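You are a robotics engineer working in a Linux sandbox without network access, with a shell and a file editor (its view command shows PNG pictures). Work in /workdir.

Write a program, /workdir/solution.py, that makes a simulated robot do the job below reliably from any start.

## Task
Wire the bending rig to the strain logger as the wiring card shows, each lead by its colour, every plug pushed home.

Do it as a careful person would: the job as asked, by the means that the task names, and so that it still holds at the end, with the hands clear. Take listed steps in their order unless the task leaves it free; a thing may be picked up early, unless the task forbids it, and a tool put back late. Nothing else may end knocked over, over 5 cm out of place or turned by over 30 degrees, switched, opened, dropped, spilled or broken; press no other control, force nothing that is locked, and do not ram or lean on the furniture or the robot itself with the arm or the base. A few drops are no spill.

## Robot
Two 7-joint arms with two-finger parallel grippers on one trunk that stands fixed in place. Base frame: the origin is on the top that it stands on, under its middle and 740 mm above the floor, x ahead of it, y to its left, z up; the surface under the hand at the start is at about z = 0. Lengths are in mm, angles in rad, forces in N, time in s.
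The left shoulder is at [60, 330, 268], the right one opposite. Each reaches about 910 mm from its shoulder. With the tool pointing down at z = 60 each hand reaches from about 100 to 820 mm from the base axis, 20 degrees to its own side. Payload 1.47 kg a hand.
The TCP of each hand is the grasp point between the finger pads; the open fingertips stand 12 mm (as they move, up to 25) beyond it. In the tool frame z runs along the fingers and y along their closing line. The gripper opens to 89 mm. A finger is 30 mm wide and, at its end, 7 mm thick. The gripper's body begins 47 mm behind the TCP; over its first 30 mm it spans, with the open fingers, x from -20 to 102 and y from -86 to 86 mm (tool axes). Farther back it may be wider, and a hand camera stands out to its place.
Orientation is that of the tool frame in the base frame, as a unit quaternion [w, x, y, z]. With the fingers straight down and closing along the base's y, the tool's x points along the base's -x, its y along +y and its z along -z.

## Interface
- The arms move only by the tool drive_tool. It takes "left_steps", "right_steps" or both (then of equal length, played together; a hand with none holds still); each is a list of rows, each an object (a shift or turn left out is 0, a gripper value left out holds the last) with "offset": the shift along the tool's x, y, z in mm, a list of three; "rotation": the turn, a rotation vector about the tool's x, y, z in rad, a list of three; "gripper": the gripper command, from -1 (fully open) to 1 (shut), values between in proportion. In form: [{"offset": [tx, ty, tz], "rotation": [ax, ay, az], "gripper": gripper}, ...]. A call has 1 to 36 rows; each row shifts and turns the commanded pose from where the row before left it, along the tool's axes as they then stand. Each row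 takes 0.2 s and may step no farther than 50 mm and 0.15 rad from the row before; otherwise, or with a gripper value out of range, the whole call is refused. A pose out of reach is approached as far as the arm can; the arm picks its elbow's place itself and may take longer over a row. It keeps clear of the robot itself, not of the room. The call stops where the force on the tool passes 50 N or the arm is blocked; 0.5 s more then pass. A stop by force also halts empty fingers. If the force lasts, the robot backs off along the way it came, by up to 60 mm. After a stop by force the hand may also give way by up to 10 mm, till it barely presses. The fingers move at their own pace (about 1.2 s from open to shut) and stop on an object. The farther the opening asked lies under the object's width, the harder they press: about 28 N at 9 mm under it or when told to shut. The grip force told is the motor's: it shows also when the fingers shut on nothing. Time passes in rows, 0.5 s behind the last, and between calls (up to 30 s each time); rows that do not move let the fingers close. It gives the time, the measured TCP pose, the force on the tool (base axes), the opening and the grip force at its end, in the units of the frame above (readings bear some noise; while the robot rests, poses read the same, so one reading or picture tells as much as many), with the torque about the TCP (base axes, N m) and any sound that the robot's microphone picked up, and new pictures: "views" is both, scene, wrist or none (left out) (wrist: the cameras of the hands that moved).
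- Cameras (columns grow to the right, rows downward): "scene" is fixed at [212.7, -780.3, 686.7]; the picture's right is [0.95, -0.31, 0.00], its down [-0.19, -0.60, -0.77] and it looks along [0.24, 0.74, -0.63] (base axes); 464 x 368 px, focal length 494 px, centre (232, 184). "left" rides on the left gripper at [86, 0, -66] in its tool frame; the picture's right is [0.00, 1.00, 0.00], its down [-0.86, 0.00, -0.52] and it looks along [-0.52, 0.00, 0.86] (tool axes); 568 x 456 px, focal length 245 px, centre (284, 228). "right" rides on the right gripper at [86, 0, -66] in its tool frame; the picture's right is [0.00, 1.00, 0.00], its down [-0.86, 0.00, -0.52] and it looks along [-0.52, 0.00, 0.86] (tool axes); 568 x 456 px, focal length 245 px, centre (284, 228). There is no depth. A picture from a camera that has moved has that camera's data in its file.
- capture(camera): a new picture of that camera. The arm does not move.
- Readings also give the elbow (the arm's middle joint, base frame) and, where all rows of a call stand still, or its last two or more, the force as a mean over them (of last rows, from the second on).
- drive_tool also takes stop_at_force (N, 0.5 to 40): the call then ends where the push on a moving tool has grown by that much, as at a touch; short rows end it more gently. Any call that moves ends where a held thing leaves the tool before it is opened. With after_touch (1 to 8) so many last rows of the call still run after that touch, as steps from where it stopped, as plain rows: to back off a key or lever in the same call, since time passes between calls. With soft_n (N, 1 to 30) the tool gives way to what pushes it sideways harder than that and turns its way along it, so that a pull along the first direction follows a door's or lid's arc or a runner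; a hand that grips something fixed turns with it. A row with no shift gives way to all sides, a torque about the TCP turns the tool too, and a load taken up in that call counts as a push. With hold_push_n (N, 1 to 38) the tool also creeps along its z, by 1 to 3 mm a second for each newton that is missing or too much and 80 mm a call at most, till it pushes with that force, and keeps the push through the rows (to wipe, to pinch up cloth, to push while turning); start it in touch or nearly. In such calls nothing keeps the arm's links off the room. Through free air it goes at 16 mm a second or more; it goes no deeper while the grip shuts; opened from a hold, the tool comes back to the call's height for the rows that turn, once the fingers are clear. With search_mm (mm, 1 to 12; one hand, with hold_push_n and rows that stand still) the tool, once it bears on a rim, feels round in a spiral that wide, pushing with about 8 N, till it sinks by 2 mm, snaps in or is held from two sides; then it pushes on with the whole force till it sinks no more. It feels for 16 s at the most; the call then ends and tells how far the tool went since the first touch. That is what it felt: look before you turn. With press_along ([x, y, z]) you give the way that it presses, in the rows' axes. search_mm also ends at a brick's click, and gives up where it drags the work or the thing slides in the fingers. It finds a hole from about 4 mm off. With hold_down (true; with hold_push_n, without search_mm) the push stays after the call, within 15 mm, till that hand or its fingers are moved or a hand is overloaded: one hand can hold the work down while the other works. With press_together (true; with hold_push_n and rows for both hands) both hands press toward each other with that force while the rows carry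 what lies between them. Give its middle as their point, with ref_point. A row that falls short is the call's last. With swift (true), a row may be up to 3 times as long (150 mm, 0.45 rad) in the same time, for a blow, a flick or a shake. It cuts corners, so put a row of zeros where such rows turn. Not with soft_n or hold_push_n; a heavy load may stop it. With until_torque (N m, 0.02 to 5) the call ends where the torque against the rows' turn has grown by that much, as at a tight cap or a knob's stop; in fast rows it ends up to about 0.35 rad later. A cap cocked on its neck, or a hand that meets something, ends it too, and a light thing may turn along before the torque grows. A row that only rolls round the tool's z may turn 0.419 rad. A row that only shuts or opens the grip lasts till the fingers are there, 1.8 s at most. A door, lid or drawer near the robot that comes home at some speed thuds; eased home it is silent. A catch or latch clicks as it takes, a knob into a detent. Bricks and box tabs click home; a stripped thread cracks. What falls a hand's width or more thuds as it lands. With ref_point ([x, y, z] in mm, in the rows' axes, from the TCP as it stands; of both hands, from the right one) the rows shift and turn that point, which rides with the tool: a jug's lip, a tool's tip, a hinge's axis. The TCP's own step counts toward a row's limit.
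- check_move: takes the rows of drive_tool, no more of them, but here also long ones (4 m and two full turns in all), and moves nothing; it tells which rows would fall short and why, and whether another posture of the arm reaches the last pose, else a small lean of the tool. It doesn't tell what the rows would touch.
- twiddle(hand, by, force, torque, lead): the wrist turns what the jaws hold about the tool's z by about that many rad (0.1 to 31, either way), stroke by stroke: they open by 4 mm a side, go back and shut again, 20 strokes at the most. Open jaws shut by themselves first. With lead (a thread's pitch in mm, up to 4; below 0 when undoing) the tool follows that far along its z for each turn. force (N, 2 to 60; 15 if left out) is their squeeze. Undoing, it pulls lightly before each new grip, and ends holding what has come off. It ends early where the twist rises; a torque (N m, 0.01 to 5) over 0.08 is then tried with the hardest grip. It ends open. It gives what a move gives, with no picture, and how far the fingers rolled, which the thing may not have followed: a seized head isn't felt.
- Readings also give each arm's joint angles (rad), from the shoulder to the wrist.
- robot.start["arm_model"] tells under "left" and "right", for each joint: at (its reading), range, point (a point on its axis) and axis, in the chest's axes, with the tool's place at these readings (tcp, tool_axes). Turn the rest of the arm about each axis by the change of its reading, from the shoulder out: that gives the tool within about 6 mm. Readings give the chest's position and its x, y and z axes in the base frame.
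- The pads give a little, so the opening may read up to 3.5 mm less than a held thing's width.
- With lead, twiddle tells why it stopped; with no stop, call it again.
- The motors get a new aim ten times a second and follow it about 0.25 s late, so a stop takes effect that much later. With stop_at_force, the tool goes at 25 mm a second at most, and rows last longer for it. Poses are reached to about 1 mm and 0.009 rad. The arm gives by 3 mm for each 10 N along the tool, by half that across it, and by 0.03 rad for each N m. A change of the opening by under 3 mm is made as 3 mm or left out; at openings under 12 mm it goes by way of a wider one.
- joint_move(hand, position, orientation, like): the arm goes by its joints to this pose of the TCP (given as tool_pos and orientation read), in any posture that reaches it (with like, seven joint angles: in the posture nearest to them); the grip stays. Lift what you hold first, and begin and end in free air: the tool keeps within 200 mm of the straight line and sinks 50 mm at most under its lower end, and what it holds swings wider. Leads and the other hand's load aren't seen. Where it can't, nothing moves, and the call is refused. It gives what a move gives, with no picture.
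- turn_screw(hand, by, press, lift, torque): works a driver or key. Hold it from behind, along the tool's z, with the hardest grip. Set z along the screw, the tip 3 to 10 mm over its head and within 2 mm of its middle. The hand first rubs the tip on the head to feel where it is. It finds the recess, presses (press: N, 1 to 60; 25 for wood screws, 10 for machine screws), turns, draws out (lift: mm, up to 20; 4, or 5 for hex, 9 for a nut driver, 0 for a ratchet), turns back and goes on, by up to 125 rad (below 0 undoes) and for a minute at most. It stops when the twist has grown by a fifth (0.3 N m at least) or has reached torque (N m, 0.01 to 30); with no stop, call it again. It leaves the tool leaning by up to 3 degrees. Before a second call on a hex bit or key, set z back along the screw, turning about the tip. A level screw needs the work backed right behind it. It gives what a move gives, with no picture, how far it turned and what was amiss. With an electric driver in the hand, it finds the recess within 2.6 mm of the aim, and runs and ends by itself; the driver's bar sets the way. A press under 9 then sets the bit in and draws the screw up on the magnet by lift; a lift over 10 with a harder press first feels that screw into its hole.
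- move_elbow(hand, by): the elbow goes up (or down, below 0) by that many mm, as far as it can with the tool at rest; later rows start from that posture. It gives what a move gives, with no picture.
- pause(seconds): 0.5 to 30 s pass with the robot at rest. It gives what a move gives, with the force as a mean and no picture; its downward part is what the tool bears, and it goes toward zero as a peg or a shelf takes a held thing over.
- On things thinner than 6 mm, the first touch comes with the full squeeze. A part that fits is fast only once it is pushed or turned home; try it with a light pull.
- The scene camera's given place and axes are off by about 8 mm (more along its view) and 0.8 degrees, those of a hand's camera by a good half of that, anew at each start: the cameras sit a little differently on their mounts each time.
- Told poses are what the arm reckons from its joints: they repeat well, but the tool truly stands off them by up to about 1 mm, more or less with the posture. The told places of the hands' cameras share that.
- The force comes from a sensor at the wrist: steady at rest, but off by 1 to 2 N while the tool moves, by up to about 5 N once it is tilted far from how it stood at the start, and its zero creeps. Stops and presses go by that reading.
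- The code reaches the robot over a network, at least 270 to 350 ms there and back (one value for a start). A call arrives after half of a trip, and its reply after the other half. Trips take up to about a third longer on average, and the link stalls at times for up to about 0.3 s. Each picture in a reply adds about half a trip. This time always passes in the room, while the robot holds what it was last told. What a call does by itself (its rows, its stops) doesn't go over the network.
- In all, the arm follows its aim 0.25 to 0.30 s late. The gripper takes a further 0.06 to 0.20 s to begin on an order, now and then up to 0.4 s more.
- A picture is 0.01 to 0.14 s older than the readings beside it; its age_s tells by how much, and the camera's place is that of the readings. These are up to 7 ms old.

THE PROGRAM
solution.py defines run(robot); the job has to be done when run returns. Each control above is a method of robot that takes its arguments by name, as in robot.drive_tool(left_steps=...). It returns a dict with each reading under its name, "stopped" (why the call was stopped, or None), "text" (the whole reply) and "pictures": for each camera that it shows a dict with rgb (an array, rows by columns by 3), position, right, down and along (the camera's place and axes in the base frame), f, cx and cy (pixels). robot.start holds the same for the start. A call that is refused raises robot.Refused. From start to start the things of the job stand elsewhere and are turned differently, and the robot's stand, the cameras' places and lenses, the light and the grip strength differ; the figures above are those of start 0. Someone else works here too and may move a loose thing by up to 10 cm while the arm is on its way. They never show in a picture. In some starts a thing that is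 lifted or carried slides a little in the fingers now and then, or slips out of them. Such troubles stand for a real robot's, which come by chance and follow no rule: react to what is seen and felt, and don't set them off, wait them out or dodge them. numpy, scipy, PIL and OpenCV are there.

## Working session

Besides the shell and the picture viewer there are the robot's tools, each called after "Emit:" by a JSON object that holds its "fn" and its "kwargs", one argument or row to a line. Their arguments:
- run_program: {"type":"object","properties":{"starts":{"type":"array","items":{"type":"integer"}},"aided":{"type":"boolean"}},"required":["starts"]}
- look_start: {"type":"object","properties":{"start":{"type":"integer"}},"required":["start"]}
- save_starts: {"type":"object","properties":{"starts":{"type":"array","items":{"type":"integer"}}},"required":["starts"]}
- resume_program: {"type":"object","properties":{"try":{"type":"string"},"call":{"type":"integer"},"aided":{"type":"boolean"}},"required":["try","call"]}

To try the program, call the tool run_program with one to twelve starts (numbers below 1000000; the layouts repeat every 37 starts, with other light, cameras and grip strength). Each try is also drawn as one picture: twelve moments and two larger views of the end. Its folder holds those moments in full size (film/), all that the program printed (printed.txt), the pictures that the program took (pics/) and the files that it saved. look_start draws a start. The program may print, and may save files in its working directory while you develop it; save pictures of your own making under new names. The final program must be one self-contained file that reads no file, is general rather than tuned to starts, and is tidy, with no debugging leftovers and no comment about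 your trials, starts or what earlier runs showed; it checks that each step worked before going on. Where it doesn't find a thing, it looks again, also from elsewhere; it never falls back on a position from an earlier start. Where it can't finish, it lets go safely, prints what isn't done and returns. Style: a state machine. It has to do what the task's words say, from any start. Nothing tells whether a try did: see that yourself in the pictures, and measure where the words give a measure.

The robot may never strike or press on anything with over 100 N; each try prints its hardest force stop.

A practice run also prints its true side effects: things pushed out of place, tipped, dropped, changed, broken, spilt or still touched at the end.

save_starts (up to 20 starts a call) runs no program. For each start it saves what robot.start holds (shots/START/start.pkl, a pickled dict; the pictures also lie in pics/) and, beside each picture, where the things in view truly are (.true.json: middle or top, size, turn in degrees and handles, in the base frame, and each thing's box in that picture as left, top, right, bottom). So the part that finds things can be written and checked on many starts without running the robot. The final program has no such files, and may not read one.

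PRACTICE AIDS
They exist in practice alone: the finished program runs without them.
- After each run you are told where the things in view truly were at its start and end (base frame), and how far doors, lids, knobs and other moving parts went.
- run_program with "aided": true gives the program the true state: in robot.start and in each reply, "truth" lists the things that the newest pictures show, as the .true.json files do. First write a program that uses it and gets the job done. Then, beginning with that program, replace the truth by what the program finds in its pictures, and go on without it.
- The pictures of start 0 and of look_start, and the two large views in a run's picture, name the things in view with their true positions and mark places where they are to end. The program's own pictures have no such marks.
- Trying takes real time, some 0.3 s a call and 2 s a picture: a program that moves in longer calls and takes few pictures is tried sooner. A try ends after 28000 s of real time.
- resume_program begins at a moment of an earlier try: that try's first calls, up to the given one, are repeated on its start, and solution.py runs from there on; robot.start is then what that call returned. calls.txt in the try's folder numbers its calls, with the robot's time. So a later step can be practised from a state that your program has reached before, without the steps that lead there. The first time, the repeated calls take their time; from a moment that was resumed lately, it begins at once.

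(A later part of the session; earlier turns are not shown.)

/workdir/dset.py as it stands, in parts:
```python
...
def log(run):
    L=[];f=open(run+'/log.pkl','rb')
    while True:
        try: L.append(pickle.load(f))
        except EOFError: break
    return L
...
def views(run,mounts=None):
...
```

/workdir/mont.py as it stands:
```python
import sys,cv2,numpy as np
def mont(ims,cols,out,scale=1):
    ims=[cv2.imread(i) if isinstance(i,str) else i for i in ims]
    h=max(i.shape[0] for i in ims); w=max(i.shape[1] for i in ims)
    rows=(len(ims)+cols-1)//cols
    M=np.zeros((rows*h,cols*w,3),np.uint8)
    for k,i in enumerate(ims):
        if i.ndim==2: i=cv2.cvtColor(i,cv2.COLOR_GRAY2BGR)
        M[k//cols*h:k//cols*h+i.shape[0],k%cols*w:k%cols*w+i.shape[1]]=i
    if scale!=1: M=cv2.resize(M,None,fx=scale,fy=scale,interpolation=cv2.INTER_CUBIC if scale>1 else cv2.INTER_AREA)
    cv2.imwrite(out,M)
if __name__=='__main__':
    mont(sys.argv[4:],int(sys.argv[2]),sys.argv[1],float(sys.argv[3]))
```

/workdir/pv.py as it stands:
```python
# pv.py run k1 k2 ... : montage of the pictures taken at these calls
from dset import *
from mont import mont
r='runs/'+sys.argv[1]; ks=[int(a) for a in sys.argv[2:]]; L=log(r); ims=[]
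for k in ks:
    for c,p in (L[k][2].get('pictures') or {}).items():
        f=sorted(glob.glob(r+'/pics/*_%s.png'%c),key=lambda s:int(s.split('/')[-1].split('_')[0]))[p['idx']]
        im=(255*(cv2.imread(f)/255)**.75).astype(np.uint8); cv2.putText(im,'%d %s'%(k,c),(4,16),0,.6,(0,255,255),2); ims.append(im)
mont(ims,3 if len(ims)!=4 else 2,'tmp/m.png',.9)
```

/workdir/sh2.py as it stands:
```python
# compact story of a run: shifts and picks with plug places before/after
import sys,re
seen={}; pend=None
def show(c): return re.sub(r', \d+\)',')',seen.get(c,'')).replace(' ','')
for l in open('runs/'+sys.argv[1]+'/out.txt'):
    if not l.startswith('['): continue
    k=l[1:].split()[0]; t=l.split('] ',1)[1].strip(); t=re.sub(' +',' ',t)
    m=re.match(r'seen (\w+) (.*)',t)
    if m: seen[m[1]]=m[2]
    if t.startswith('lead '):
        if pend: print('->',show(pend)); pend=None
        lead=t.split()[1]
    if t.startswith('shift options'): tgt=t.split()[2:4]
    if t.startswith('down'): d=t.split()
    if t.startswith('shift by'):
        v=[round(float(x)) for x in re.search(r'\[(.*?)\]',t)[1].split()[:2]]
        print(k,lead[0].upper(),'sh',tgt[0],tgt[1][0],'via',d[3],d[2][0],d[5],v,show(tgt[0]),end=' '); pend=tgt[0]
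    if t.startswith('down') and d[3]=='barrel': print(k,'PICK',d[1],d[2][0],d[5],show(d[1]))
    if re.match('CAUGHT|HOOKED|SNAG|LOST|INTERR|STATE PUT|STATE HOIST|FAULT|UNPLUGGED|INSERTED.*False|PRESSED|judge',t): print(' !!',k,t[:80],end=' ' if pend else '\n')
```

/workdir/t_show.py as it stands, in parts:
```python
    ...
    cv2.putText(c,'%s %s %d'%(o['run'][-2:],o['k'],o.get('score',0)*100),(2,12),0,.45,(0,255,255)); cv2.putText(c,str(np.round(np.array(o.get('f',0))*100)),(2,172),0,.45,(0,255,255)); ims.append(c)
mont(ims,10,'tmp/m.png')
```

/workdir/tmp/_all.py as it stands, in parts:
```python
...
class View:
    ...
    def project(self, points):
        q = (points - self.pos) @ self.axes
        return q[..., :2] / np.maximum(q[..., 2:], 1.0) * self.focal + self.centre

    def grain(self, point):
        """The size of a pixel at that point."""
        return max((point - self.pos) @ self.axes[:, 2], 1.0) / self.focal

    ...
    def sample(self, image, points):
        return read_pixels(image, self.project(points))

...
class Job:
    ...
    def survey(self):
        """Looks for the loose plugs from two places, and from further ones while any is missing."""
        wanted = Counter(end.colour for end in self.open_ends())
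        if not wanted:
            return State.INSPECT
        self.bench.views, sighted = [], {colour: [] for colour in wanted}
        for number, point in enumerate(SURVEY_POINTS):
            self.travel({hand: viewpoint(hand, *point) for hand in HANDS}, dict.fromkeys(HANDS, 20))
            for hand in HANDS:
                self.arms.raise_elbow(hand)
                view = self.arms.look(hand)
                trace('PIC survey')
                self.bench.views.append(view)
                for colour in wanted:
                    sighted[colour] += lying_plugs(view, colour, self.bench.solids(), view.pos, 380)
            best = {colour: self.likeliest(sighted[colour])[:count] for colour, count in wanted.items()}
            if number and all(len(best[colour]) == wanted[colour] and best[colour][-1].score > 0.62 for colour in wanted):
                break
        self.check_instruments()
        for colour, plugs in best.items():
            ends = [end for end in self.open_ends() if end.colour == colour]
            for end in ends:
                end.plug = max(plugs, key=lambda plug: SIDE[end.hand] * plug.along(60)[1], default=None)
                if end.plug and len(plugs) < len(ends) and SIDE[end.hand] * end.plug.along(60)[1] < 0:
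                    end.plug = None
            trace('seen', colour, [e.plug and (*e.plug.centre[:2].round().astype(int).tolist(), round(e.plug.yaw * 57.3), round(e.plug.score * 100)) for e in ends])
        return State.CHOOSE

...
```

```bash
cd /workdir && for s in 38 45; do echo; echo == $s;  python3 sh2.py 032_start$s | cut -c1-150; done
```

```text
== 38
 !! 0 FAULT plan [None, 'hr', 'dr', 'ul', 'hl', None]
68 Y sh yellow r via ends r 1.38 [-84, -61] [(384,236,69),(435,-272,-83)] -> [(392,191,87),(351,-334,-87)]
90 Y sh green r via ends l 1.0 [-121, 88] [(344,382,96),(449,-116,-104)] -> [(224,470,103),(426,-13,-71)]
112 W sh white l via ends l 1.0 [-22, 10] [(420,241,97),(398,-280,-88)] -> [(399,251,95),(398,-275,-89)]
136 W sh green r via ends r 1.43 [-205, -44] [(224,471,102),(426,-13,-72)] -> [(231,440,108),(220,-67,-100)]
155 PICK white r 0.0 [(399,251,95),(398,-275,-89)]
161 PICK white l 0.0 [(399,251,95),(398,-275,-89)]
 !! 202 INSERTED white left False [-2.8 -1.6 -3.9]
 !! 214 PRESSED white left True 12.7
 !! 224 FAULT hr
228 PICK yellow r 0.0 [(302,172,61),(349,-335,-91)]
 !! 233 STATE HOIST
257 O sh orange l via ends l 1.14 [-37, 64] [(276,358,88),(253,-167,-92)] -> [(236,423,88),(253,-103,-90)]
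 !! 273 FAULT dr
277 PICK orange r 0.74 [(236,423,88),(253,-103,-90)]
296 O sh orange r via ends r 1.02 [-22, -10] [(236,423,88),(253,-103,-90)] -> [(236,412,90),(232,-114,-92)]
320 B sh yellow l via ends l 1.75 [-63, 13] [(284,90,83),(290,-416,-46)] -> [(224,105,93),(292,-412,-59)]
341 B sh blue r via cord r 2.18 [77, -34] [(275,230,85),(272,-295,-94)] -> [(276,188,99),(319,-328,-109)]
363 B sh blue r via cord r 2.1 [32, -55] [(276,188,99),(319,-328,-109)] -> [(284,130,98),(357,-386,-104)]
 !! 377 FAULT ul
381 PICK blue l 0.0 [(284,130,98),(357,-386,-104)]
 !! 402 INSERTED blue left False [-3.7 0.2 -3.4]
 !! 417 PRESSED blue left True 20.38
 !! 433 UNPLUGGED blue left 14.0
 !! 433 STATE HOIST
455 G sh green r via cord r 2.58 [105, -76] [(250,356,87),(179,-133,-118)] -> [(304,276,103),(212,-124,-169)]
484 G sh green l via cord l 2.3 [-102, 22] [(304,276,103),(212,-124,-169)] -> [(273,281,52),(207,-133,-151)]
506 G sh green l via cord l 2.18 [43, -9] [(273,281,52),(207,-133,-151)] -> [(281,285,88),(206,-133,-154)]
527 G sh green l via cord l 2.62 [-190, 0] [(281,285,88),(206,-133,-154)] -> [(237,227,42),(192,-190,-106)]
549 G sh green l via cord l 2.26 [33, 7] [(237,227,42),(192,-190,-106)] -> [(264,240,41),(192,-195,-103)]
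572 G sh green l via ends r 1.0 [181, -201] [(264,240,41),(192,-195,-103)] -> [(231,107,102),(370,-393,-85)]
611 G sh green l via ends l 4.06 [-19, 14] [(231,107,102),(370,-393,-85)] -> [(213,119,104),(366,-376,-79)]
638 R sh red r via ends l 1.36 [127, 141] [(186,211,87),(148,-314,-95)] -> [(318,354,79),(175,-152,-105)]
 !! 660 FAULT hl
664 PICK red l 0.05 [(318,354,79),(175,-152,-105)]
 !! 669 STATE HOIST
695 R sh red l via ends r 1.0 [77, -238] [(296,414,79),(188,11,-154)] -> [(351,267,71),(263,-232,-139)]
720 PICK red r 0.05 [(351,267,71),(263,-232,-139)]
726 PICK red l 0.59 [(351,267,71),(263,-232,-139)]
 !! 737 FAULT dropped right
 !! 737 SNAG [array([ 0. , -0.3, -0.9]), array([ 0.2, -0.5, -0.2])] [array([371.4, -73.6
 !! 738 LOST right red 0.0
 !! 740 STATE HOIST
781 O sh blue r via ends r 1.4 [-77, -34] [(287,450,81),(283,-8,-141)] -> [(295,430,89),(208,-43,-138)]
814 PICK orange r 2.5 [(238,403,93),(238,-121,-101)]
820 PICK orange l 0.0 [(238,403,93),(238,-121,-101)]
 !! 830 STATE PUT_DOWN
878 O sh yellow l via ends l 2.64 [-17, 51] [(235,-28,72),(295,-432,-141)] -> [(217,22,75),(296,-435,-134)]
898 O sh orange r via cord r 2.3 [-8, 74] [(290,-191,-53)] -> [(265,-137,-69)]
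919 O sh orange r via cord r 2.1 [-5, 44] [(265,-137,-69)] -> [(256,-97,-71)]
941 O sh orange r via ends r 1.46 [-2, 24] [(256,-97,-71)] -> [(255,-72,-69)]
958 PICK orange r 0.0 [(255,-72,-69)]
994 Y sh yellow l via cord l 2.1 [-22, 38] [(198,26,102),(295,-438,-140)] -> [(200,58,73),(309,-443,-87)]
1014 Y sh yellow l via cord l 2.1 [68, 49] [(200,58,73),(309,-443,-87)] -> [(246,113,105),(318,-405,-61)]
1032 PICK yellow l 0.39 [(246,113,105),(318,-405,-61)]
1038 PICK yellow r 0.0 [(246,113,105),(318,-405,-61)]
 !! 1048 STATE PUT_DOWN
1082 PICK yellow l 1.04 [(374,245,60)]
 !! 1096 INSERTED yellow left False [ 0.2 0. -0.1]
 !! 1104 judge yellow left 2 []
1119 Y sh green l via ends r 1.41 [-83, -257] [(456,268,24),(344,-190,-81)] -> [None,(257,-440,-92)]
1144 PICK yellow l 0.0 [(413,250,54)]
 !! 1164 INSERTED yellow left False [-1.6 -0.1 -8.8]
 !! 1175 PRESSED yellow left True 9.21
1194 PICK green r 0.36 [None,(258,-439,-92)]
 !! 1199 STATE HOIST

== 45
 !! 0 FAULT plan [None, 'hr', 'dr', 'ul', 'hl', None]
77 W sh white r via cord r 2.26 [-104, 0] [(314,40,59),(430,-246,-61)] -> [(305,-202,-71),(348,-241,-43)]
113 W sh white l via cord l 3.27 [71, 219] [(305,-202,-71),(348,-241,-43)] -> [(415,260,53),(339,-47,-93)]
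148 W sh yellow l via ends l 1.0 [-31, 14] [(429,82,94),(358,-436,-90)] -> [(401,98,90),(359,-425,-98)]
172 PICK white l 0.0 [(412,252,55),(339,-47,-93)]
198 W sh white l via cord l 2.22 [-33, 7] [(420,259,-110),(342,-46,-91)] -> [(420,479,77),(348,-43,-98)]
245 Y sh white r via ends r 1.0 [-150, 0] [(420,478,76),(348,-45,-97)] -> [(412,428,74),(193,-49,-107)]
 !! 265 FAULT hr
269 PICK yellow r 0.0 [(401,99,90),(359,-426,-97)]
 !! 274 STATE HOIST
303 G sh green l via cord l 2.18 [-60, 44] [(449,302,62),(285,-192,-101)] -> [(397,345,59),(273,-162,-101)]
 !! 326 FAULT dr
330 PICK green r 2.02 [(397,345,59),(273,-162,-101)]
336 PICK green l 0.07 [(397,345,59),(273,-162,-101)]
 !! 347 FAULT dropped right
 !! 347 SNAG [array([-0.2, 0.2, 0.3]), array([-0.3, 0.2, -0.1])] [array([ 359. , -141. ,
 !! 348 LOST right green 0.0
 !! 350 STATE HOIST
381 B sh blue l via cord l 2.86 [-60, -44] [(288,213,76),(333,-255,-102)] -> [(276,154,65),(354,-282,-57)]
413 B sh green r via ends r 1.36 [-44, -32] [(300,466,36),(282,-3,-107)] -> [(312,474,73),(244,-38,-104)]
 !! 436 FAULT ul
440 PICK blue l 1.99 [(275,154,65),(354,-282,-57)]
466 B sh blue l via ends l 1.11 [-24, 0] [(275,154,65),(354,-282,-57)] -> [(250,156,74),(356,-285,-46)]
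490 PICK blue l 0.95 [(250,156,74),(356,-285,-46)]
496 PICK blue r 0.0 [(250,156,74),(356,-285,-46)]
 !! 552 UNPLUGGED blue left 14.1
 !! 552 STATE PUT_DOWN
586 B sh green r via ends r 1.06 [-92, -67] [(312,473,71),(279,-34,-110)] -> [(333,381,66),(186,-102,-124)]
609 PICK blue l 0.5 [(344,148,51)]
 !! 629 INSERTED blue left False [-5.2 -0.1 -2.6]
 !! 644 PRESSED blue left True 23.32
680 R sh red l via cord l 2.18 [-49, 22] [(296,311,82),(207,-207,-101)] -> [(264,331,68),(210,-188,-101)]
 !! 702 FAULT hl
706 PICK red l 0.0 [(264,331,68),(210,-188,-101)]
 !! 711 STATE HOIST
740 PICK red r 0.1 [(292,454,80),(148,2,-111)]
746 PICK red l 0.0 [(292,454,80),(148,2,-111)]
801 PICK yellow l 0.0 [(196,-8,-171),(333,-310,-129)]
807 PICK yellow r 0.0 [(196,-8,-171),(333,-310,-129)]
867 W sh white r via ends r 1.74 [-17, -29] [(459,423,70),(253,-64,-123)] -> [(446,390,71),(236,-90,-118)]
922 W sh white r via ends r 1.3 [-7, -23] [(279,-30,49),(236,-90,-118)] -> [(274,-45,46),(228,-113,-118)]
971 PICK white r 0.0 [(271,-47,48),(229,-113,-116)]
 !! 976 STATE HOIST
1008 G sh green r via ends r 2.12 [-16, -18] [(331,379,60),(238,-65,-151)] -> [(332,378,64),(225,-89,-140)]
1032 PICK green l 0.0 [(332,378,64),(225,-89,-140)]
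1038 PICK green r 0.0 [(332,378,64),(225,-89,-140)]
 !! 1062 INSERTED green left False [-4.7 0.9 -3.6]
 !! 1091 PRESSED green left True 15.7
1118 O sh white l via ends l 1.13 [-37, 64] [(266,-74,152),(305,-421,-69)] -> [(227,-5,154),(301,-430,-91)]
1141 PICK orange r 0.0 [None,(246,-211,-108)]
 !! 1146 STATE HOIST
1172 O sh orange r via ends r 1.21 [-19, -14] [(168,-21,159),(251,-445,-43)] -> [(167,-23,159),(230,-460,-45)]
1195 O sh orange r via ends r 1.0 [-24, -5] [(167,-23,159),(230,-460,-45)] 
```

```bash
cd /workdir && du -sh runs/032_start50/pics runs; df -h /workdir | tail -1; for s in 40 49; do echo; echo == $s;  python3 sh2.py 032_start$s | cut -c1-150; done
```

```text
118M	runs/032_start50/pics
1.4G	runs
/dev/vda        252G  2.9G   79G   4% /

== 40
 !! 0 FAULT plan [None, 'hr', 'dr', 'ul', 'hl', None]
71 Y sh yellow r via ends r 1.58 [-68, 30] [(350,362,90),(350,-163,-90)] -> [(349,375,91),(282,-136,-97)]
94 Y sh green l via ends l 1.17 [-75, 130] [(373,256,90),(369,-271,-90)]  !! 95 CAUGHT [335.1 323.8 50.5] [-0.3 0.1 0.2] -> [(346,303,91),(362,-220,-9
128 PICK yellow r 0.0 [(350,380,95),(283,-137,-98)]
134 PICK yellow l 0.0 [(350,380,95),(283,-137,-98)]
 !! 158 INSERTED yellow right False [-5.8 1.7 -2.6]
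 !! 193 PRESSED yellow right True 17.08
211 W sh white l via ends l 1.0 [-23, 70] [(321,322,88),(309,-203,-91)] -> [(297,393,88),(307,-134,-87)]
232 W sh green r via cord r 2.7 [-114, 126] [(347,302,83),(362,-219,-90)] -> [(377,346,23),(318,-73,-67)]
 !! 279 FAULT hr
283 PICK white r 0.0 [(297,393,88),(307,-133,-87)]
 !! 288 STATE HOIST
315 B sh green r via ends l 3.0 [-36, -26] [(387,347,36),(335,-86,-62)] -> [(386,348,36),(297,-114,-77)]
 !! 329 FAULT dr
333 PICK blue l 0.0 [(259,355,86),(252,-172,-91)]
339 PICK blue r 0.0 [(259,355,86),(252,-172,-91)]
 !! 350 FAULT dropped right
 !! 350 SNAG [array([0. , 0.6, 0.6]), array([ 0.1, -0.1, 0.2])] [array([330.1, 269.3, 12
 !! 351 LOST right blue 0.0
 !! 353 STATE HOIST
404 G sh orange l via ends l 1.36 [42, 73] [(212,290,86),(176,-234,-94)] -> [(254,363,84),(188,-155,-91)]
421 PICK green l 0.0 [(380,359,36),(309,-114,-75)]
 !! 426 STATE HOIST
451 R sh red r via ends r 1.24 [-16, 18] [(178,444,91),(180,-83,-88)] -> [(178,460,90),(163,-65,-89)]
473 R sh red l via ends l 1.36 [19, 14] [(178,460,90),(163,-65,-89)] -> [(198,475,89),(164,-50,-93)]
 !! 487 FAULT ul
491 PICK red l 0.0 [(198,475,89),(164,-50,-93)]
 !! 528 UNPLUGGED red left 14.1
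 !! 528 STATE HOIST
553 R sh red r via cord r 2.5 [4, -34] [(234,455,65),(182,-4,-134)] -> [(232,428,85),(169,-16,-153)]
571 PICK red r 1.02 [(232,428,85),(169,-16,-153)]
577 PICK red l 0.0 [(232,428,85),(169,-16,-153)]
 !! 598 INSERTED red right False [-4.3 4.8 -5.2]
 !! 640 PRESSED red right True 29.36
664 W sh blue r via cord r 2.87 [-190, 0] [(289,438,58),(315,-71,-77)] -> [(280,382,48),(166,-57,-40)]
697 W sh white l via cord l 2.67 [112, -24] [(51,56,144),(284,-390,-103)] -> [(136,-12,162),(290,-429,-126)]
750 B sh blue l via ends l 4.12 [22, 10] [(281,379,47),(267,-82,-44)] -> [(304,388,41),(267,-82,-44)]
775 PICK blue r 0.32 [(304,388,41),(267,-82,-44)]
781 PICK blue l 0.0 [(304,388,41),(267,-82,-44)]
865 PICK white l 0.8 [(210,6,-178),(291,-408,-111)]
871 PICK white r 0.0 [(210,6,-178),(291,-408,-111)]
 !! 877 INTERRUPTED ["right hand out of reach, approached as far as the arm can: row 4 (
 !! 877 STATE PUT_DOWN
 !! 895 INSERTED white right False [-3.2 1.8 -2.7]
 !! 910 PRESSED white right True 7.77
929 PICK white l 1.12 [(231,5,-173)]
 !! 949 INSERTED white left False [-6.8 0.8 -1.5]
 !! 962 PRESSED white left True 16.79
984 O sh orange l via ends l 1.03 [22, 10] [(246,359,57),(114,-81,-51)] -> [(270,370,55),(113,-81,-61)]
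1015 O sh green r via ends r 2.01 [-43, -48] [(341,417,99),(226,-4,-175)] -> [(336,402,102),(179,-56,-164)]
 !! 1034 FAULT hl
1038 PICK orange l 0.0 [(270,370,54),(113,-82,-61)]
 !! 1043 STATE HOIST
1067 PICK orange r 0.0 [(297,453,74),(163,2,-157)]
1073 PICK orange l 0.0 [(297,453,74),(163,2,-157)]
 !! 1109 INSERTED orange left False [-5.3 0. -1.8]
 !! 1124 PRESSED orange left True 23.04
1139 PICK green l 0.0 [(336,402,102),(178,-56,-160)]
1145 PICK green r 0.0 [(336,402,102),(178,-56,-160)]

== 49
 !! 0 FAULT plan ['hl', None, 'ur', 'dl', None, 'hr']
67 B sh blue l via cord l 2.86 [-130, 0] [(423,39,107),(307,-444,-87)] -> [(410,4,56),(297,-432,-58)]
89 B sh blue l via cord l 2.1 [-19, 14] [(410,4,56),(297,-432,-58)] -> [(393,16,52),(296,-432,-58)]
 !! 103 FAULT hl
107 PICK blue l 0.0 [(393,16,52),(296,-432,-58)]
 !! 112 STATE HOIST
136 Y sh yellow l via ends l 1.2 [-115, 199] [(451,216,86),(413,-308,-95)] -> [(338,417,91),(414,-99,-90)]
159 Y sh yellow r via ends r 1.11 [-24, -5] [(338,417,91),(414,-99,-90)] -> [(339,415,102),(391,-104,-90)]
177 PICK yellow l 0.0 [(339,415,102),(391,-104,-90)]
183 PICK yellow r 0.0 [(339,415,102),(391,-104,-90)]
237 W sh white r via ends r 1.0 [-24, -5] [(384,171,70),(373,-337,-107)] -> [(384,172,68),(351,-343,-105)]
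 !! 251 FAULT ur
255 PICK white r 0.0 [(384,172,68),(351,-343,-105)]
 !! 293 UNPLUGGED white right 14.0
 !! 293 STATE HOIST
318 G sh green r via ends l 1.07 [42, 73] [(333,124,75),(257,-399,-88)] -> [(377,196,74),(264,-315,-94)]
342 G sh white l via ends l 1.37 [-137, 61] [(305,35,95),(295,-414,-40)] -> [(161,93,92),(285,-408,-48)]
 !! 356 FAULT dl
360 PICK green r 0.33 [(377,197,74),(264,-316,-95)]
366 PICK green l 0.0 [(377,197,74),(264,-316,-95)]
 !! 377 FAULT dropped left
 !! 377 SNAG [array([0.2, 0.2, 0.1]), array([0.3, 0. , 0.2])] [array([ 356.2, -184.8, 12
 !! 378 LOST left green 0.0
 !! 380 STATE HOIST
404 O sh orange r via ends l 1.0 [-9, 84] [(276,226,78),(167,-288,-101)] -> [(267,310,79),(183,-210,-99)]
422 PICK orange r 0.19 [(267,310,79),(183,-210,-99)]
428 PICK orange l 0.0 [(267,310,79),(183,-210,-99)]
492 R sh red r via cord r 2.26 [119, -53] [(214,163,104),(220,-348,-103)] -> [(234,98,106),(279,-359,-159)]
522 R sh red r via cord r 2.1 [-24, 0] [(234,98,106),(279,-359,-159)] -> [(234,98,106),(269,-380,-136)]
550 R sh red r via cord r 2.1 [43, 9] [(234,98,106),(269,-380,-136)] -> [(236,98,106),(320,-376,-133)]
 !! 579 FAULT hr
583 PICK red r 1.6 [(236,98,106),(320,-376,-133)]
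 !! 588 STATE HOIST
621 W sh white l via ends l 1.33 [-58, 26] [(330,-31,35),(345,-391,-16)] -> [(286,7,44),(348,-394,-8)]
651 W sh green l via cord l 2.32 [-170, 0] [(390,15,23),(255,-432,-99)] -> [(218,19,19),(259,-406,-91)]
672 R sh red l via cord l 2.38 [-59, 181] [(368,-42,23),(301,-307,-84)] -> [(215,-7,-64),(230,-231,-99)]
693 R sh red l via cord l 2.1 [-43, 48] [(215,-7,-64),(230,-231,-99)] -> [(176,36,-58),(230,-231,-99)]
711 PICK red r 2.63 [(176,36,-58),(230,-231,-99)]
 !! 732 INSERTED red left False [-9. 1.6 -1.7]
 !! 741 judge red left 2 []
757 B sh blue r via ends r 1.36 [-24, -5] [(302,329,81),(241,-10,153)] -> [(302,329,81),(216,-16,154)]
779 B sh red l via cord l 2.1 [-53, 11] [(453,172,25),(230,-223,-119)] -> [(401,168,-3),(230,-223,-122)]
797 PICK blue l 0.0 [(303,328,87),(216,-16,156)]
837 B sh blue r via ends r 1.05 [-7, -23] [(220,-8,148)] -> [(211,-31,148)]
854 PICK blue l 1.5 [(211,-31,148)]
889 PICK white l 0.0 [(174,132,120),(297,-292,-99)]
895 PICK white r 0.0 [(174,132,120),(297,-292,-99)]
947 PICK red l 0.1 [(412,149,74),(250,-265,-180)]
953 PICK red r 0.0 [(412,149,74),(250,-265,-180)]
 !! 1043 INSERTED red left False [-4.6 -0.3 -1.6]
 !! 1064 INSERTED red right False [-2.2 6.3 -7. ]
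 !! 1073 judge red left 2 []
 !! 1091 PRESSED red right True 17.48
1111 R sh red l via cord l 2.62 [-127, -141] [(476,172,24)] -> [(291,-18,-6)]
1131 PICK red l 0.44 [(291,-18,-6)]
 !! 1151 INSERTED red left False [-4.1 -0.8 -4. ]
 !! 1164 PRESSED red left True 16.23
1179 PICK green l 0.0 [(217,37,28),(260,-406,-91)]
1185 PICK green r 0.0 [(217,37,28),(260,-406,-91)]
```

```bash
cd /workdir && cat > keep.sh <<'EOF'
#!/bin/sh
# keeps a run's pictures under another folder name
for r in runs/$1_start*; do [ -d $r/pics -a ! -L $r/pics ] && mkdir -p $r/pix && cp $r/pics/*.png $r/pix/; done
EOF
chmod +x keep.sh; ./keep.sh 032; sed -i "s#/pics/#/pix/#" dset.py pv.py; W=230; for a in "38 1040 1052" "38 1086 1097" "38 824 832" "49 716 733" "49 1020 1044"; do set -- $a; echo == $a; awk -F'[][ ]' -v a=$2 -v b=$3 '$2>=a && $2<=b' runs/032_start$1/out.txt | grep -v "STATE\|PIC down" | sed 's/  */ /g' | cut -c1-200; done
```

```text
== 38 1040 1052
[1040 2287] gap 13.6 [-0.1 0. -1.2] 27.3
[1045 2292] tilt yellow left -5.0 [ -5. -10. -15.]
[1046 2292] tilt yellow right 0.0 [ 0. 5. 10.]
[1048 2305] PIC held yellow left track True [-1. -1. 0.] hold [-7.5 0. 19.9] seen [-7.5 -0.7 19.6] -0.67 0.44 gap 15.2 
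[1048 2305] fit yellow True 6.4
== 38 1086 1097
[1088 2385] tilt yellow left -5.0 [ -5. -10. -15.]
[1090 2389] PIC held yellow left track True [0.3 0.1 0. ] hold [-11.8 0. 23.3] seen [-11.8 0.6 23.1] 5.34 0.54 gap 14.0 
[1090 2389] fit yellow False 11.56
[1093 2397] feel (0, 0) 0.77 [ 0. -0.3 0.3]
[1094 2398] step 2.84 [0.3 0. 0.1]
[1095 2400] step 5.34 [0.2 0. 0. ]
[1096 2401] INSERTED yellow left False [ 0.2 0. -0.1]
== 38 824 832
[827 1823] tilt orange right 0.0 [ 0. 5. 10.]
[828 1823] tilt orange left 0.0 [ 0. -5. -10.]
[830 1838] PIC held orange right track True [0.1 0.1 0. ] hold [-6.4 0. 20.8] seen [ 9.7 0.3 20.8] 3.32 0.5 gap 13.6 
[830 1838] fit orange True -10.24
== 49 716 733
[717 1624] tilt red right 0.0 [ 0. -5. 5.]
[720 1639] PIC held red right track True [0.2 0.4 0. ] hold [-10.3 0. 21. ] seen [-13.6 -0.5 19.7] 6.24 0.52 gap 13.5 
[720 1639] fit red False 13.01
[723 1647] feel (0, 0) 5.96 [0.7 0. 1. ]
[724 1649] step 0.07 [-2.6 -1.2 1.1]
[725 1650] step 0.16 [-4.7 -0.8 0.1]
[726 1652] step 0.36 [-9.4 -2.6 1.4]
[727 1653] step 0.46 [-12.1 -3.1 0.9]
[728 1654] step 0.46 [-14.9 -4. 0.7]
[729 1656] step 0.66 [-18.9 -4.4 0.2]
[730 1657] step 0.53 [-20. -3. -1.]
[731 1659] step 0.63 [-24.4 -4.1 0.2]
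[732 1660] INSERTED red left False [-9. 1.6 -1.7]
== 49 1020 1044
[1020 2209] RIM 7.7
[1023 2214] feel (1.4, 0) 8.21 [-0.5 -0.4 0. ]
[1024 2216] step 0.1 [-4.8 -0. 0.1]
[1025 2217] step 0.31 [-11.5 -0.2 3.3]
[1026 2219] RIM 7.9
[1029 2224] feel (-1.4, 0) 8.01 [-0.3 -0.6 -0.4]
[1030 2226] step -0.06 [-4.1 -0.4 0. ]
[1031 2227] step 0.05 [-10.8 -0.4 3. ]
[1032 2228] RIM 7.95
[1035 2234] feel (0, 3) 7.41 [-0.2 -0.6 0.2]
[1036 2235] step -0.08 [-7.2 -0.6 4. ]
[1037 2237] step 0.41 [-10.8 -0.7 3.4]
[1038 2238] step 2.94 [-9. -0. 0.3]
[1039 2240] step 3.04 [-12.6 -0.1 1. ]
[1040 2241] step 3.24 [-17.8 -1.1 1.2]
[1041 2242] step 3.44 [-21.3 -0.7 0.7]
[1042 2244] step 3.64 [-27. 0.8 2. ]
[1043 2245] INSERTED red left False [-4.6 -0.3 -1.6]
```

```bash
cd /workdir && cat > pz.py <<'EOF'
# pz.py run:k ... : zoomed lower middle of the pictures (held plug)
from dset import *
from mont import mont
ims=[]
for a in sys.argv[1:]:
    r,k=a.split(':'); r='runs/'+r; k=int(k); L=log(r)
    for c,p in (L[k][2].get('pictures') or {}).items():
        f=sorted(glob.glob(r+'/pix/*_%s.png'%c),key=lambda s:int(s.split('/')[-1].split('_')[0]))[p['idx']]
        im=(255*(cv2.imread(f)/255)**.7).astype(np.uint8)[180:380,174:394]; im=cv2.resize(im,None,fx=2,fy=2,interpolation=cv2.INTER_CUBIC); cv2.putText(im,a,(4,16),0,.6,(0,255,255),2); ims.append(im)
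mont(ims,3,'tmp/m.png',1)
EOF
grep -A1 "PIC held" runs/032_start49/out.txt | awk -F'[][ ]' '$2>950' | sed 's/  */ /g' | cut -c1-200; python3 pz.py 032_start38:830 032_start38:1048 032_start38:1090 032_start49:720 032_start49:963 032_start38:1152
```

```text
[963 2110] PIC held red left track True [ 1.6 -0.8 0. ] hold [-6.9 -0. 20.9] seen [-8.4 -0.4 17.8] 6.43 0.52 gap 13.5 
[963 2110] fit red False 7.61
[999 2172] PIC held red left track True [-1.2 0.6 0. ] hold [-6.9 -0. 20.9] seen [-7.7 -0.5 21. ] 17.78 0.51 gap 13.5 
[999 2172] fit red False 6.37
[1048 2254] PIC held red right track True [ 0.6 -0. 0. ] hold [-6.4 0. 20.4] seen [-6.5 -0.5 20.3] 3.4 0.59 gap 14.0 
[1048 2254] fit red False 0.74
[1139 2444] PIC held red left track True [ 1. -0.3 0. ] hold [-6.7 -0. 22.6] seen [-7.2 -0.3 21.1] -1.09 0.59 gap 14.0 
[1139 2444] fit red False 5.87
[1195 2546] PIC held green left track True [ 0.8 -0.5 0. ] hold [-7. 0. 20.7] seen [-7.1 0. 20.9] 3.73 0.59 gap 14.0 
[1195 2546] fit green False 6.61
[1213 2574] PIC held green right track True [-0. 0.1 0. ] hold [-7. -0. 20.2] seen [-7.1 -0.5 20.6] 1.48 0.57 gap 13.5 
[1213 2574] fit green False -0.97
```

View /workdir/tmp/m.png

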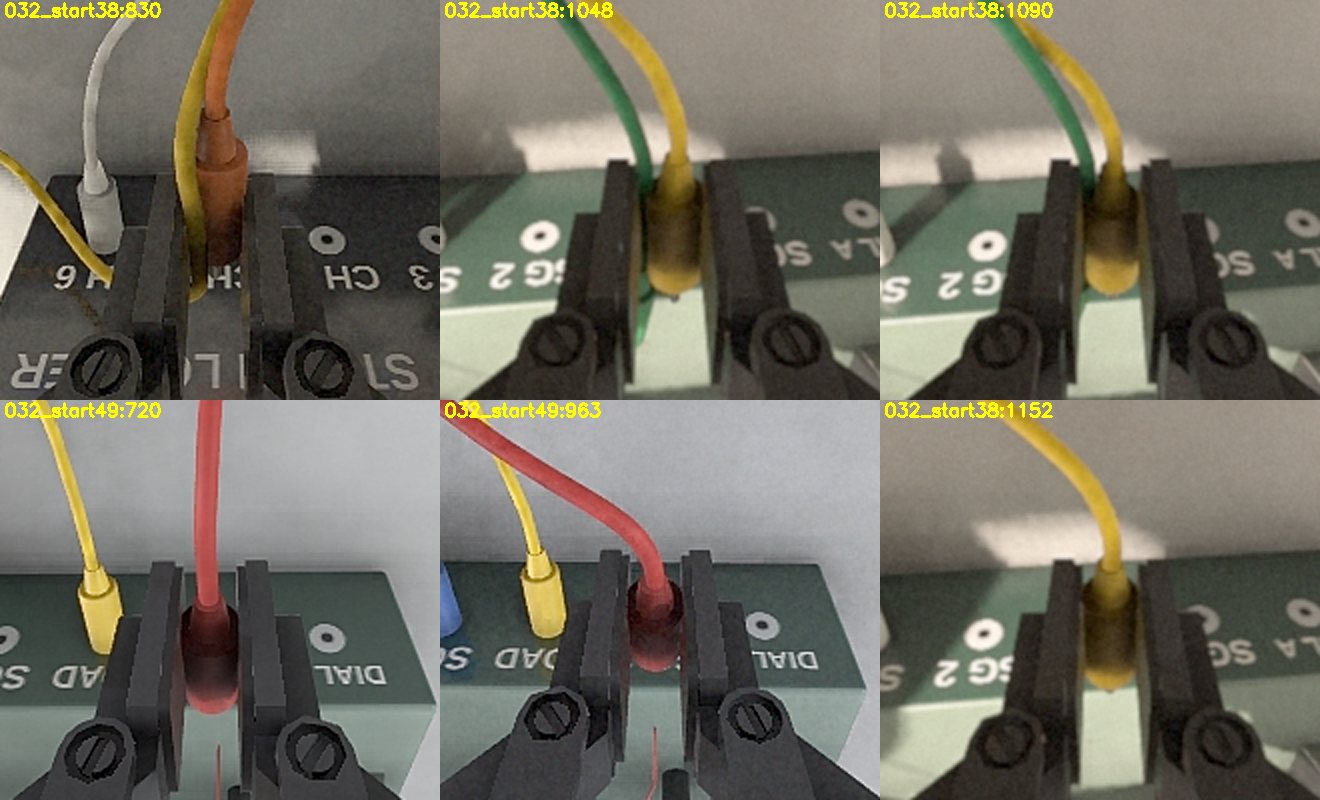

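```bash
cd /workdir && grep "seen white\|close white\|PIC survey" runs/032_start45/out.txt | awk -F'[][ ]' '$2<250' | sed 's/  */ /g; s/array//g' | tr '\n' ' ' | sed 's/ PIC survey//g' | fold -w 220; cat t_det.py; python3 - <<'EOF'
from dset import *
L=log('runs/032_start45'); print([k for k,(n,kw,r) in enumerate(L[:75]) if n=='capture'])
EOF
```

```text
[54 74] [55 74] [57 80] [59 83] [61 87] [62 87] [64 94] [65 94] [65 94] seen white [(314, 40, 59, 54), (430, -246, -61, 85)] [85 140] [86 140] [88 146] [89 146] [91 151] [92 151] [94 157] [95 157] [95 157] seen white [(3
05, -202, -71, 58), (348, -241, -43, 80)] [122 213] [123 213] [125 220] [126 220] [128 225] [129 225] [131 231] [132 231] [132 231] seen white [(415, 260, 53, 65), (339, -47, -93, 85)] [156 276] [157 276] [159 283] [160 
283] [162 288] [163 288] [165 294] [166 294] [166 294] seen white [(412, 252, 55, 65), (339, -47, -93, 83)] [170 302] PIC close white left [(([ 7.9, 23. ]), 1, 61)] [179 328] [180 328] [182 334] [183 334] [185 340] [186 
340] [188 346] [189 346] [189 346] seen white [(420, 259, -110, 65), (342, -46, -91, 83)] [206 389] [207 389] [209 395] [210 395] [212 400] [213 400] [215 407] [216 407] [216 407] seen white [(420, 479, 77, 65), (348, -4
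3, -98, 78)] [220 415] PIC close white left [] [222 420] [223 420] [225 426] [226 426] [228 431] [229 431] [231 437] [232 437] [232 437] seen white [(420, 478, 76, 62), (348, -45, -97, 82)] [240 451] PIC close white righ
t [(([-0.5, 0.4]), 1, 65)] from dset import *
import time
from multiprocessing import Pool
def one(r):
    cv2.setNumThreads(1)
    V=views(r); I=insts(r); solids=[c for i in I for c in i.corners()]
    T={}
    for d in V:
        for t in d['truth'] or []:
            if 'plug' in t['name']:
                c=t['name'].split()[0]; L=T.setdefault(c,[])
                L[:]=[o for o in L if np.linalg.norm(np.subtract(o['centre'],t['centre']))>40]+[t]
    out=[]
    for d in V:
        if not (d['tag']=='survey' or d['tag'].startswith('plug')): continue
        v=d['view']; free=v.unhidden*~v.cover(solids,1)
        for c in S.COLOURS:
            t0=time.time()
            F=S.lying_plugs(v,c,solids,v.pos,400 if d['tag']=='survey' else 200); dt=time.time()-t0
            tr=[t for t in d['truth'] if t['name']==c+' plug']; tr+=[t for t in T.get(c,[]) if all(np.linalg.norm(np.subtract(o['centre'],t['centre']))>40 for o in tr)]
            used=set()
            for t in tr:
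                p=np.array(t['centre']); m=[k for k,f in enumerate(F) if np.linalg.norm(f.centre-p)<12]
                vis=v.sample(free,p+np.array([[0,0,0],[0,35,0],[0,-35,0],[8,0,0],[-8,0,0]])).min()>.99 and np.abs(p-v.pos)[:2].max()<(380 if d['tag']=='survey' else 180)
                if m:
                    f=F[m[0]]; used.add(m[0]); e=f.along(1.5)-p
                    other=[o for o in tr if o is not t]
                    good=(f.axis[1]*(p[1]-(other[0]['centre'][1] if other else 0)))>0
                    out.append(dict(kind='hit',vis=vis,run=r,k=d['k'],tag=d['tag'],c=c,score=f.score,f=getattr(f,'f',0),ea=e@f.axis,el=e@S.leftward(f.yaw),ey=(np.degrees(f.yaw)-90-t['yaw']+90)%180-90,good=good,px=v.project(p),file=d['file'],dt=dt,p=p,z=v.tool.pos[2],off=np.linalg.norm((p-v.tool.pos)[:2])))
                elif vis: out.append(dict(kind='miss',run=r,k=d['k'],tag=d['tag'],c=c,p=p,px=v.project(p),file=d['file']))
            if len(tr)==2:
              for k,f in enumerate(F):
                if k not in used: out.append(dict(kind='false',run=r,k=d['k'],tag=d['tag'],c=c,score=f.score,f=getattr(f,'f',0),p=f.centre,px=v.project(f.centre),file=d['file']))
    return out
if __name__=='__main__':
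    O=sum(Pool(2).map(one,RUNS),[]); pickle.dump(O,open('tmp/det.pkl','wb'))
    for c in S.COLOURS:
        H=[o for o in O if o['c']==c and o['kind']=='hit' and o['vis']]
        print(c,'hits',len(H),'wrongdir',sum(not o['good'] for o in H),'miss',sum(o['c']==c and o['kind']=='miss' for o in O),'score',np.percentile([o['score']*100 for o in H],[0,2,10,50]),'false',np.sort([o['score']*100 for o in O if o['c']==c and o['kind']=='false'])[::-1][:8],'dt %.2f'%np.mean([o['dt'] for o in H]))
        for nm,G in (('survey',[o for o in H if o['tag']=='survey']),('close',[o for o in H if o['tag']=='plug '+c and o['off']<40])):
            if G: print('   ',nm,*[(k,np.percentile([o[k]*(100 if k=='score' else 1) for o in G],[0,10,50,90,100])) for k in ('ea','el','ey','score')])
[2, 4, 7, 10, 14, 17, 20, 23, 26, 29, 32, 36, 39, 42, 45, 48, 50, 52, 54, 55, 57, 59, 61, 62, 64, 65]
```

```bash
cd /workdir && python3 pv.py 032_start45 54 57 61 156 170 220
```

```text
(no output)
```

View /workdir/tmp/m.png

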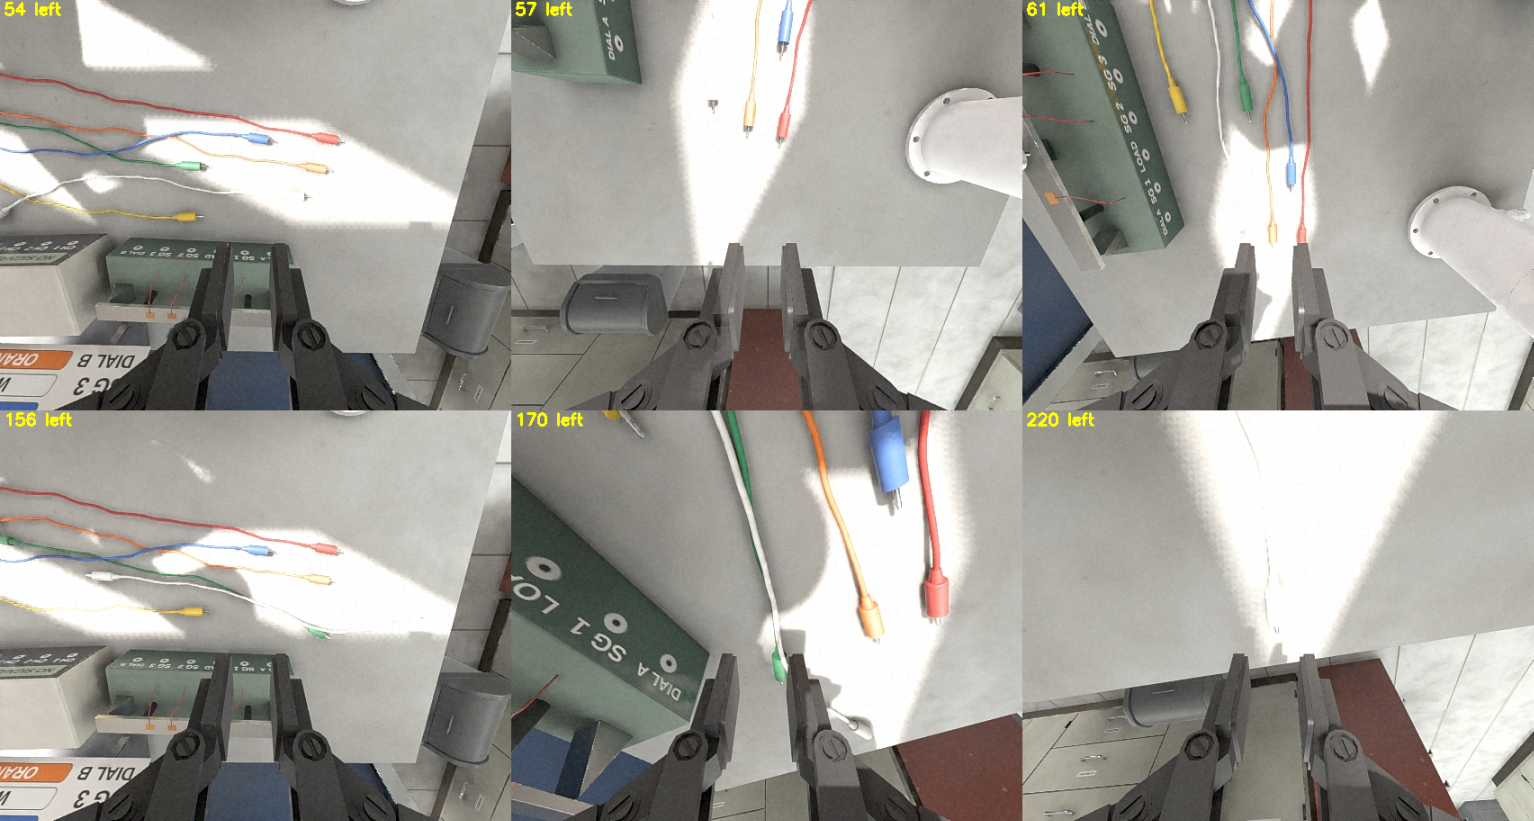

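```bash
cd /workdir && grep "PIC survey" runs/032_start50/out.txt | awk -F'[][ ]' '$2>1104 && $2<1126 {printf "%s ", $2}'; python3 pv.py 032_start50 $(grep "PIC survey" runs/032_start50/out.txt | awk -F'[][ ]' '$2>1104 && $2<1126 {printf "%s ", $2}' | cut -d' ' -f1,2,5,6,7,8); python3 - <<'EOF'
import re,glob,collections
H=collections.defaultdict(list)
for r in sorted(glob.glob('runs/0[23][92]_start*')):
    for l in open(r+'/out.txt'):
        m=re.match(r'\[(\d+) \d+\] seen (\w+) (.*)',l)
        if m:
            for p in eval(m[3]):
                if p is None or p[3]<66: H[r[5:]].append((int(m[1]),m[2][0],p))
print()
for r,v in H.items(): print(r,' '.join('%d%s%s'%(k,c,str(p).replace(' ','')) for k,c,p in v[:12]),len(v))
EOF
```

```text
1111 1112 1114 1115 1117 1118 1120 1121 
029_start370002 58w(365,-255,-89,63) 78w(365,-257,-87,64) 105w(372,91,-83,46) 128w(349,-74,44,53) 156w(366,-233,-87,62) 183w(364,-235,-87,64) 308o(289,-338,-90,63) 7
029_start47 64w(370,-256,-91,65) 90g(331,253,88,61) 117g(332,254,90,56) 117w(360,20,-94,56) 136g(331,253,86,57) 201w(371,-255,-91,60) 6
029_start59 167o(191,244,93,64) 217o(194,248,90,62) 249o(188,243,95,64) 271y(271,261,98,65) 294y(271,261,98,64) 449o(193,245,89,57) 6
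029_start63 64o(199,228,86,52) 90o(195,229,90,56) 143o(196,232,91,53) 169o(196,227,90,56) 195o(197,233,90,51) 225o(198,228,87,49) 287o(192,228,99,52) 312o(190,230,101,64) 337o(191,229,100,63) 364o(196,226,90,50) 429o(192,229,99,52) 493o(193,231,96,50) 13
029_start74025 420g(320,3,82,63) 1
032_start38 474g(304,276,103,51) 518g(281,285,88,63) 593oNone 629o(260,56,-85,47) 657o(257,113,91,54) 714o(238,-121,-102,54) 761o(264,44,-79,54) 799o(238,-121,-101,56) 864g(393,-374,-77,62) 1139gNone 1189gNone 11
032_start40 252g(318,-73,-67,65) 277g(319,-74,-66,63) 375g(302,-111,-73,65) 685gNone 716w(136,-12,162,59) 739w(137,-12,161,58) 769w(129,-9,162,58) 7
032_start44 153b(278,-167,-95,63) 212b(279,-167,-95,63) 2
032_start45 65w(314,40,59,54) 65oNone 95w(305,-202,-71,58) 95oNone 132gNone 132w(415,260,53,65) 132oNone 166gNone 166w(412,252,55,65) 166oNone 189g(444,305,58,60) 189w(420,259,-110,65) 44
032_start47 88g(314,252,89,48) 88w(293,261,111,63) 116g(317,256,94,52) 116w(191,-269,100,56) 207w(372,-255,-90,64) 5
032_start49 483g(317,-10,69,53) 512g(318,-9,66,54) 540g(318,-10,68,54) 568g(317,-9,71,54) 609b(382,81,-68,47) 639g(255,-432,-99,65) 639b(279,-77,-157,56) 7
032_start50 233r(107,-218,-87,64) 1121bNone 1148bNone 1174bNone 1201bNone 1228bNone 1254b(119,-49,-81,46) 7
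```

View /workdir/tmp/m.png

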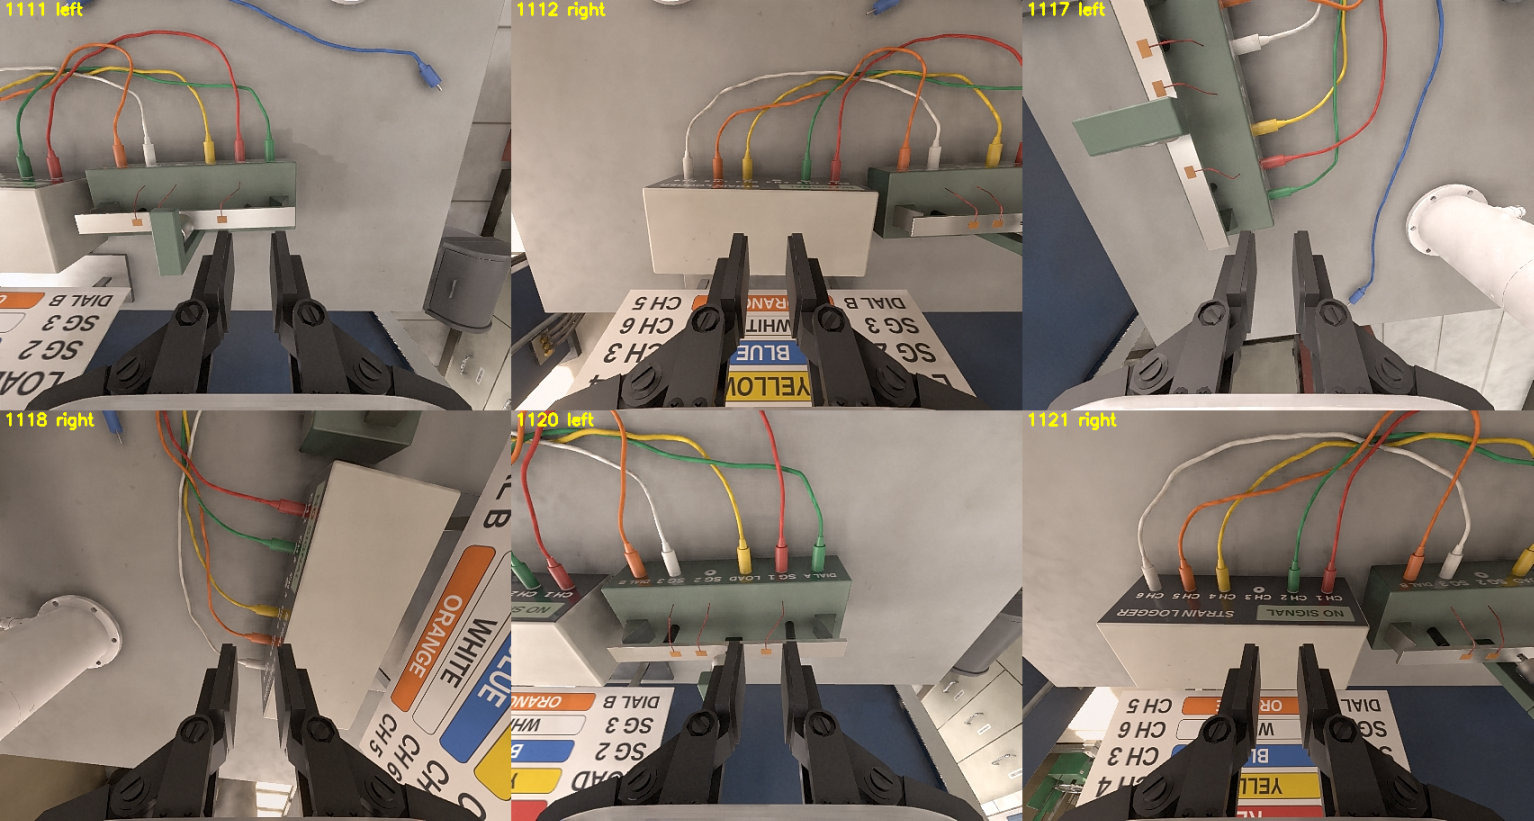

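```bash
cd /workdir && cat > pc.py <<'EOF'
# pc.py run:k:x:y ... : crops round a table point in the (up to 3 best) survey pictures that end at call k
from dset import *
from mont import mont
ims=[];C={}
for a in sys.argv[1:]:
    r,k,x,y=a.split(':'); k=int(k); p=np.array([float(x),float(y),7])
    V=C[r]=C.get(r) or views('runs/'+r)
    V=[d for d in V if k-12<d['k']<=k and d['view'].sample(d['view'].unhidden,p[None])[0]>.9]
    for d in (sorted(V,key=lambda d:d['view'].grain(p))*3)[:3]:
        u=d['view'].project(p); im=cv2.getRectSubPix(cv2.imread(d['file']),(72,72),tuple(u)); print(a,d['k'],im[36,36,::-1],end='; ')
        im=cv2.resize(im,None,fx=3,fy=3,interpolation=cv2.INTER_CUBIC); cv2.putText(im,'%s %d'%(r[4:],d['k']),(4,14),0,.5,(255,0,255),1); ims.append(im)
    print()
mont(ims,6,'tmp/m.png',1)
EOF
python3 pc.py 032_start45:65:340:300 032_start38:593:238:-121 032_start38:714:238:-121 032_start47:88:330:253 032_start47:88:300:256 032_start47:116:370:-256 032_start49:483:317:-10 032_start38:474:304:276 032_start44:153:278:-167 032_start40:252:318:-73
```

```text
bash:  2413 Killed                     python3 pc.py 032_start45:65:340:300 032_start38:593:238:-121 032_start38:714:238:-121 032_start47:88:330:253 032_start47:88:300:256 032_start47:116:370:-256 032_start49:483:317:-10 032_start38:474:304:276 032_start44:153:278:-167 032_start40:252:318:-73
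```

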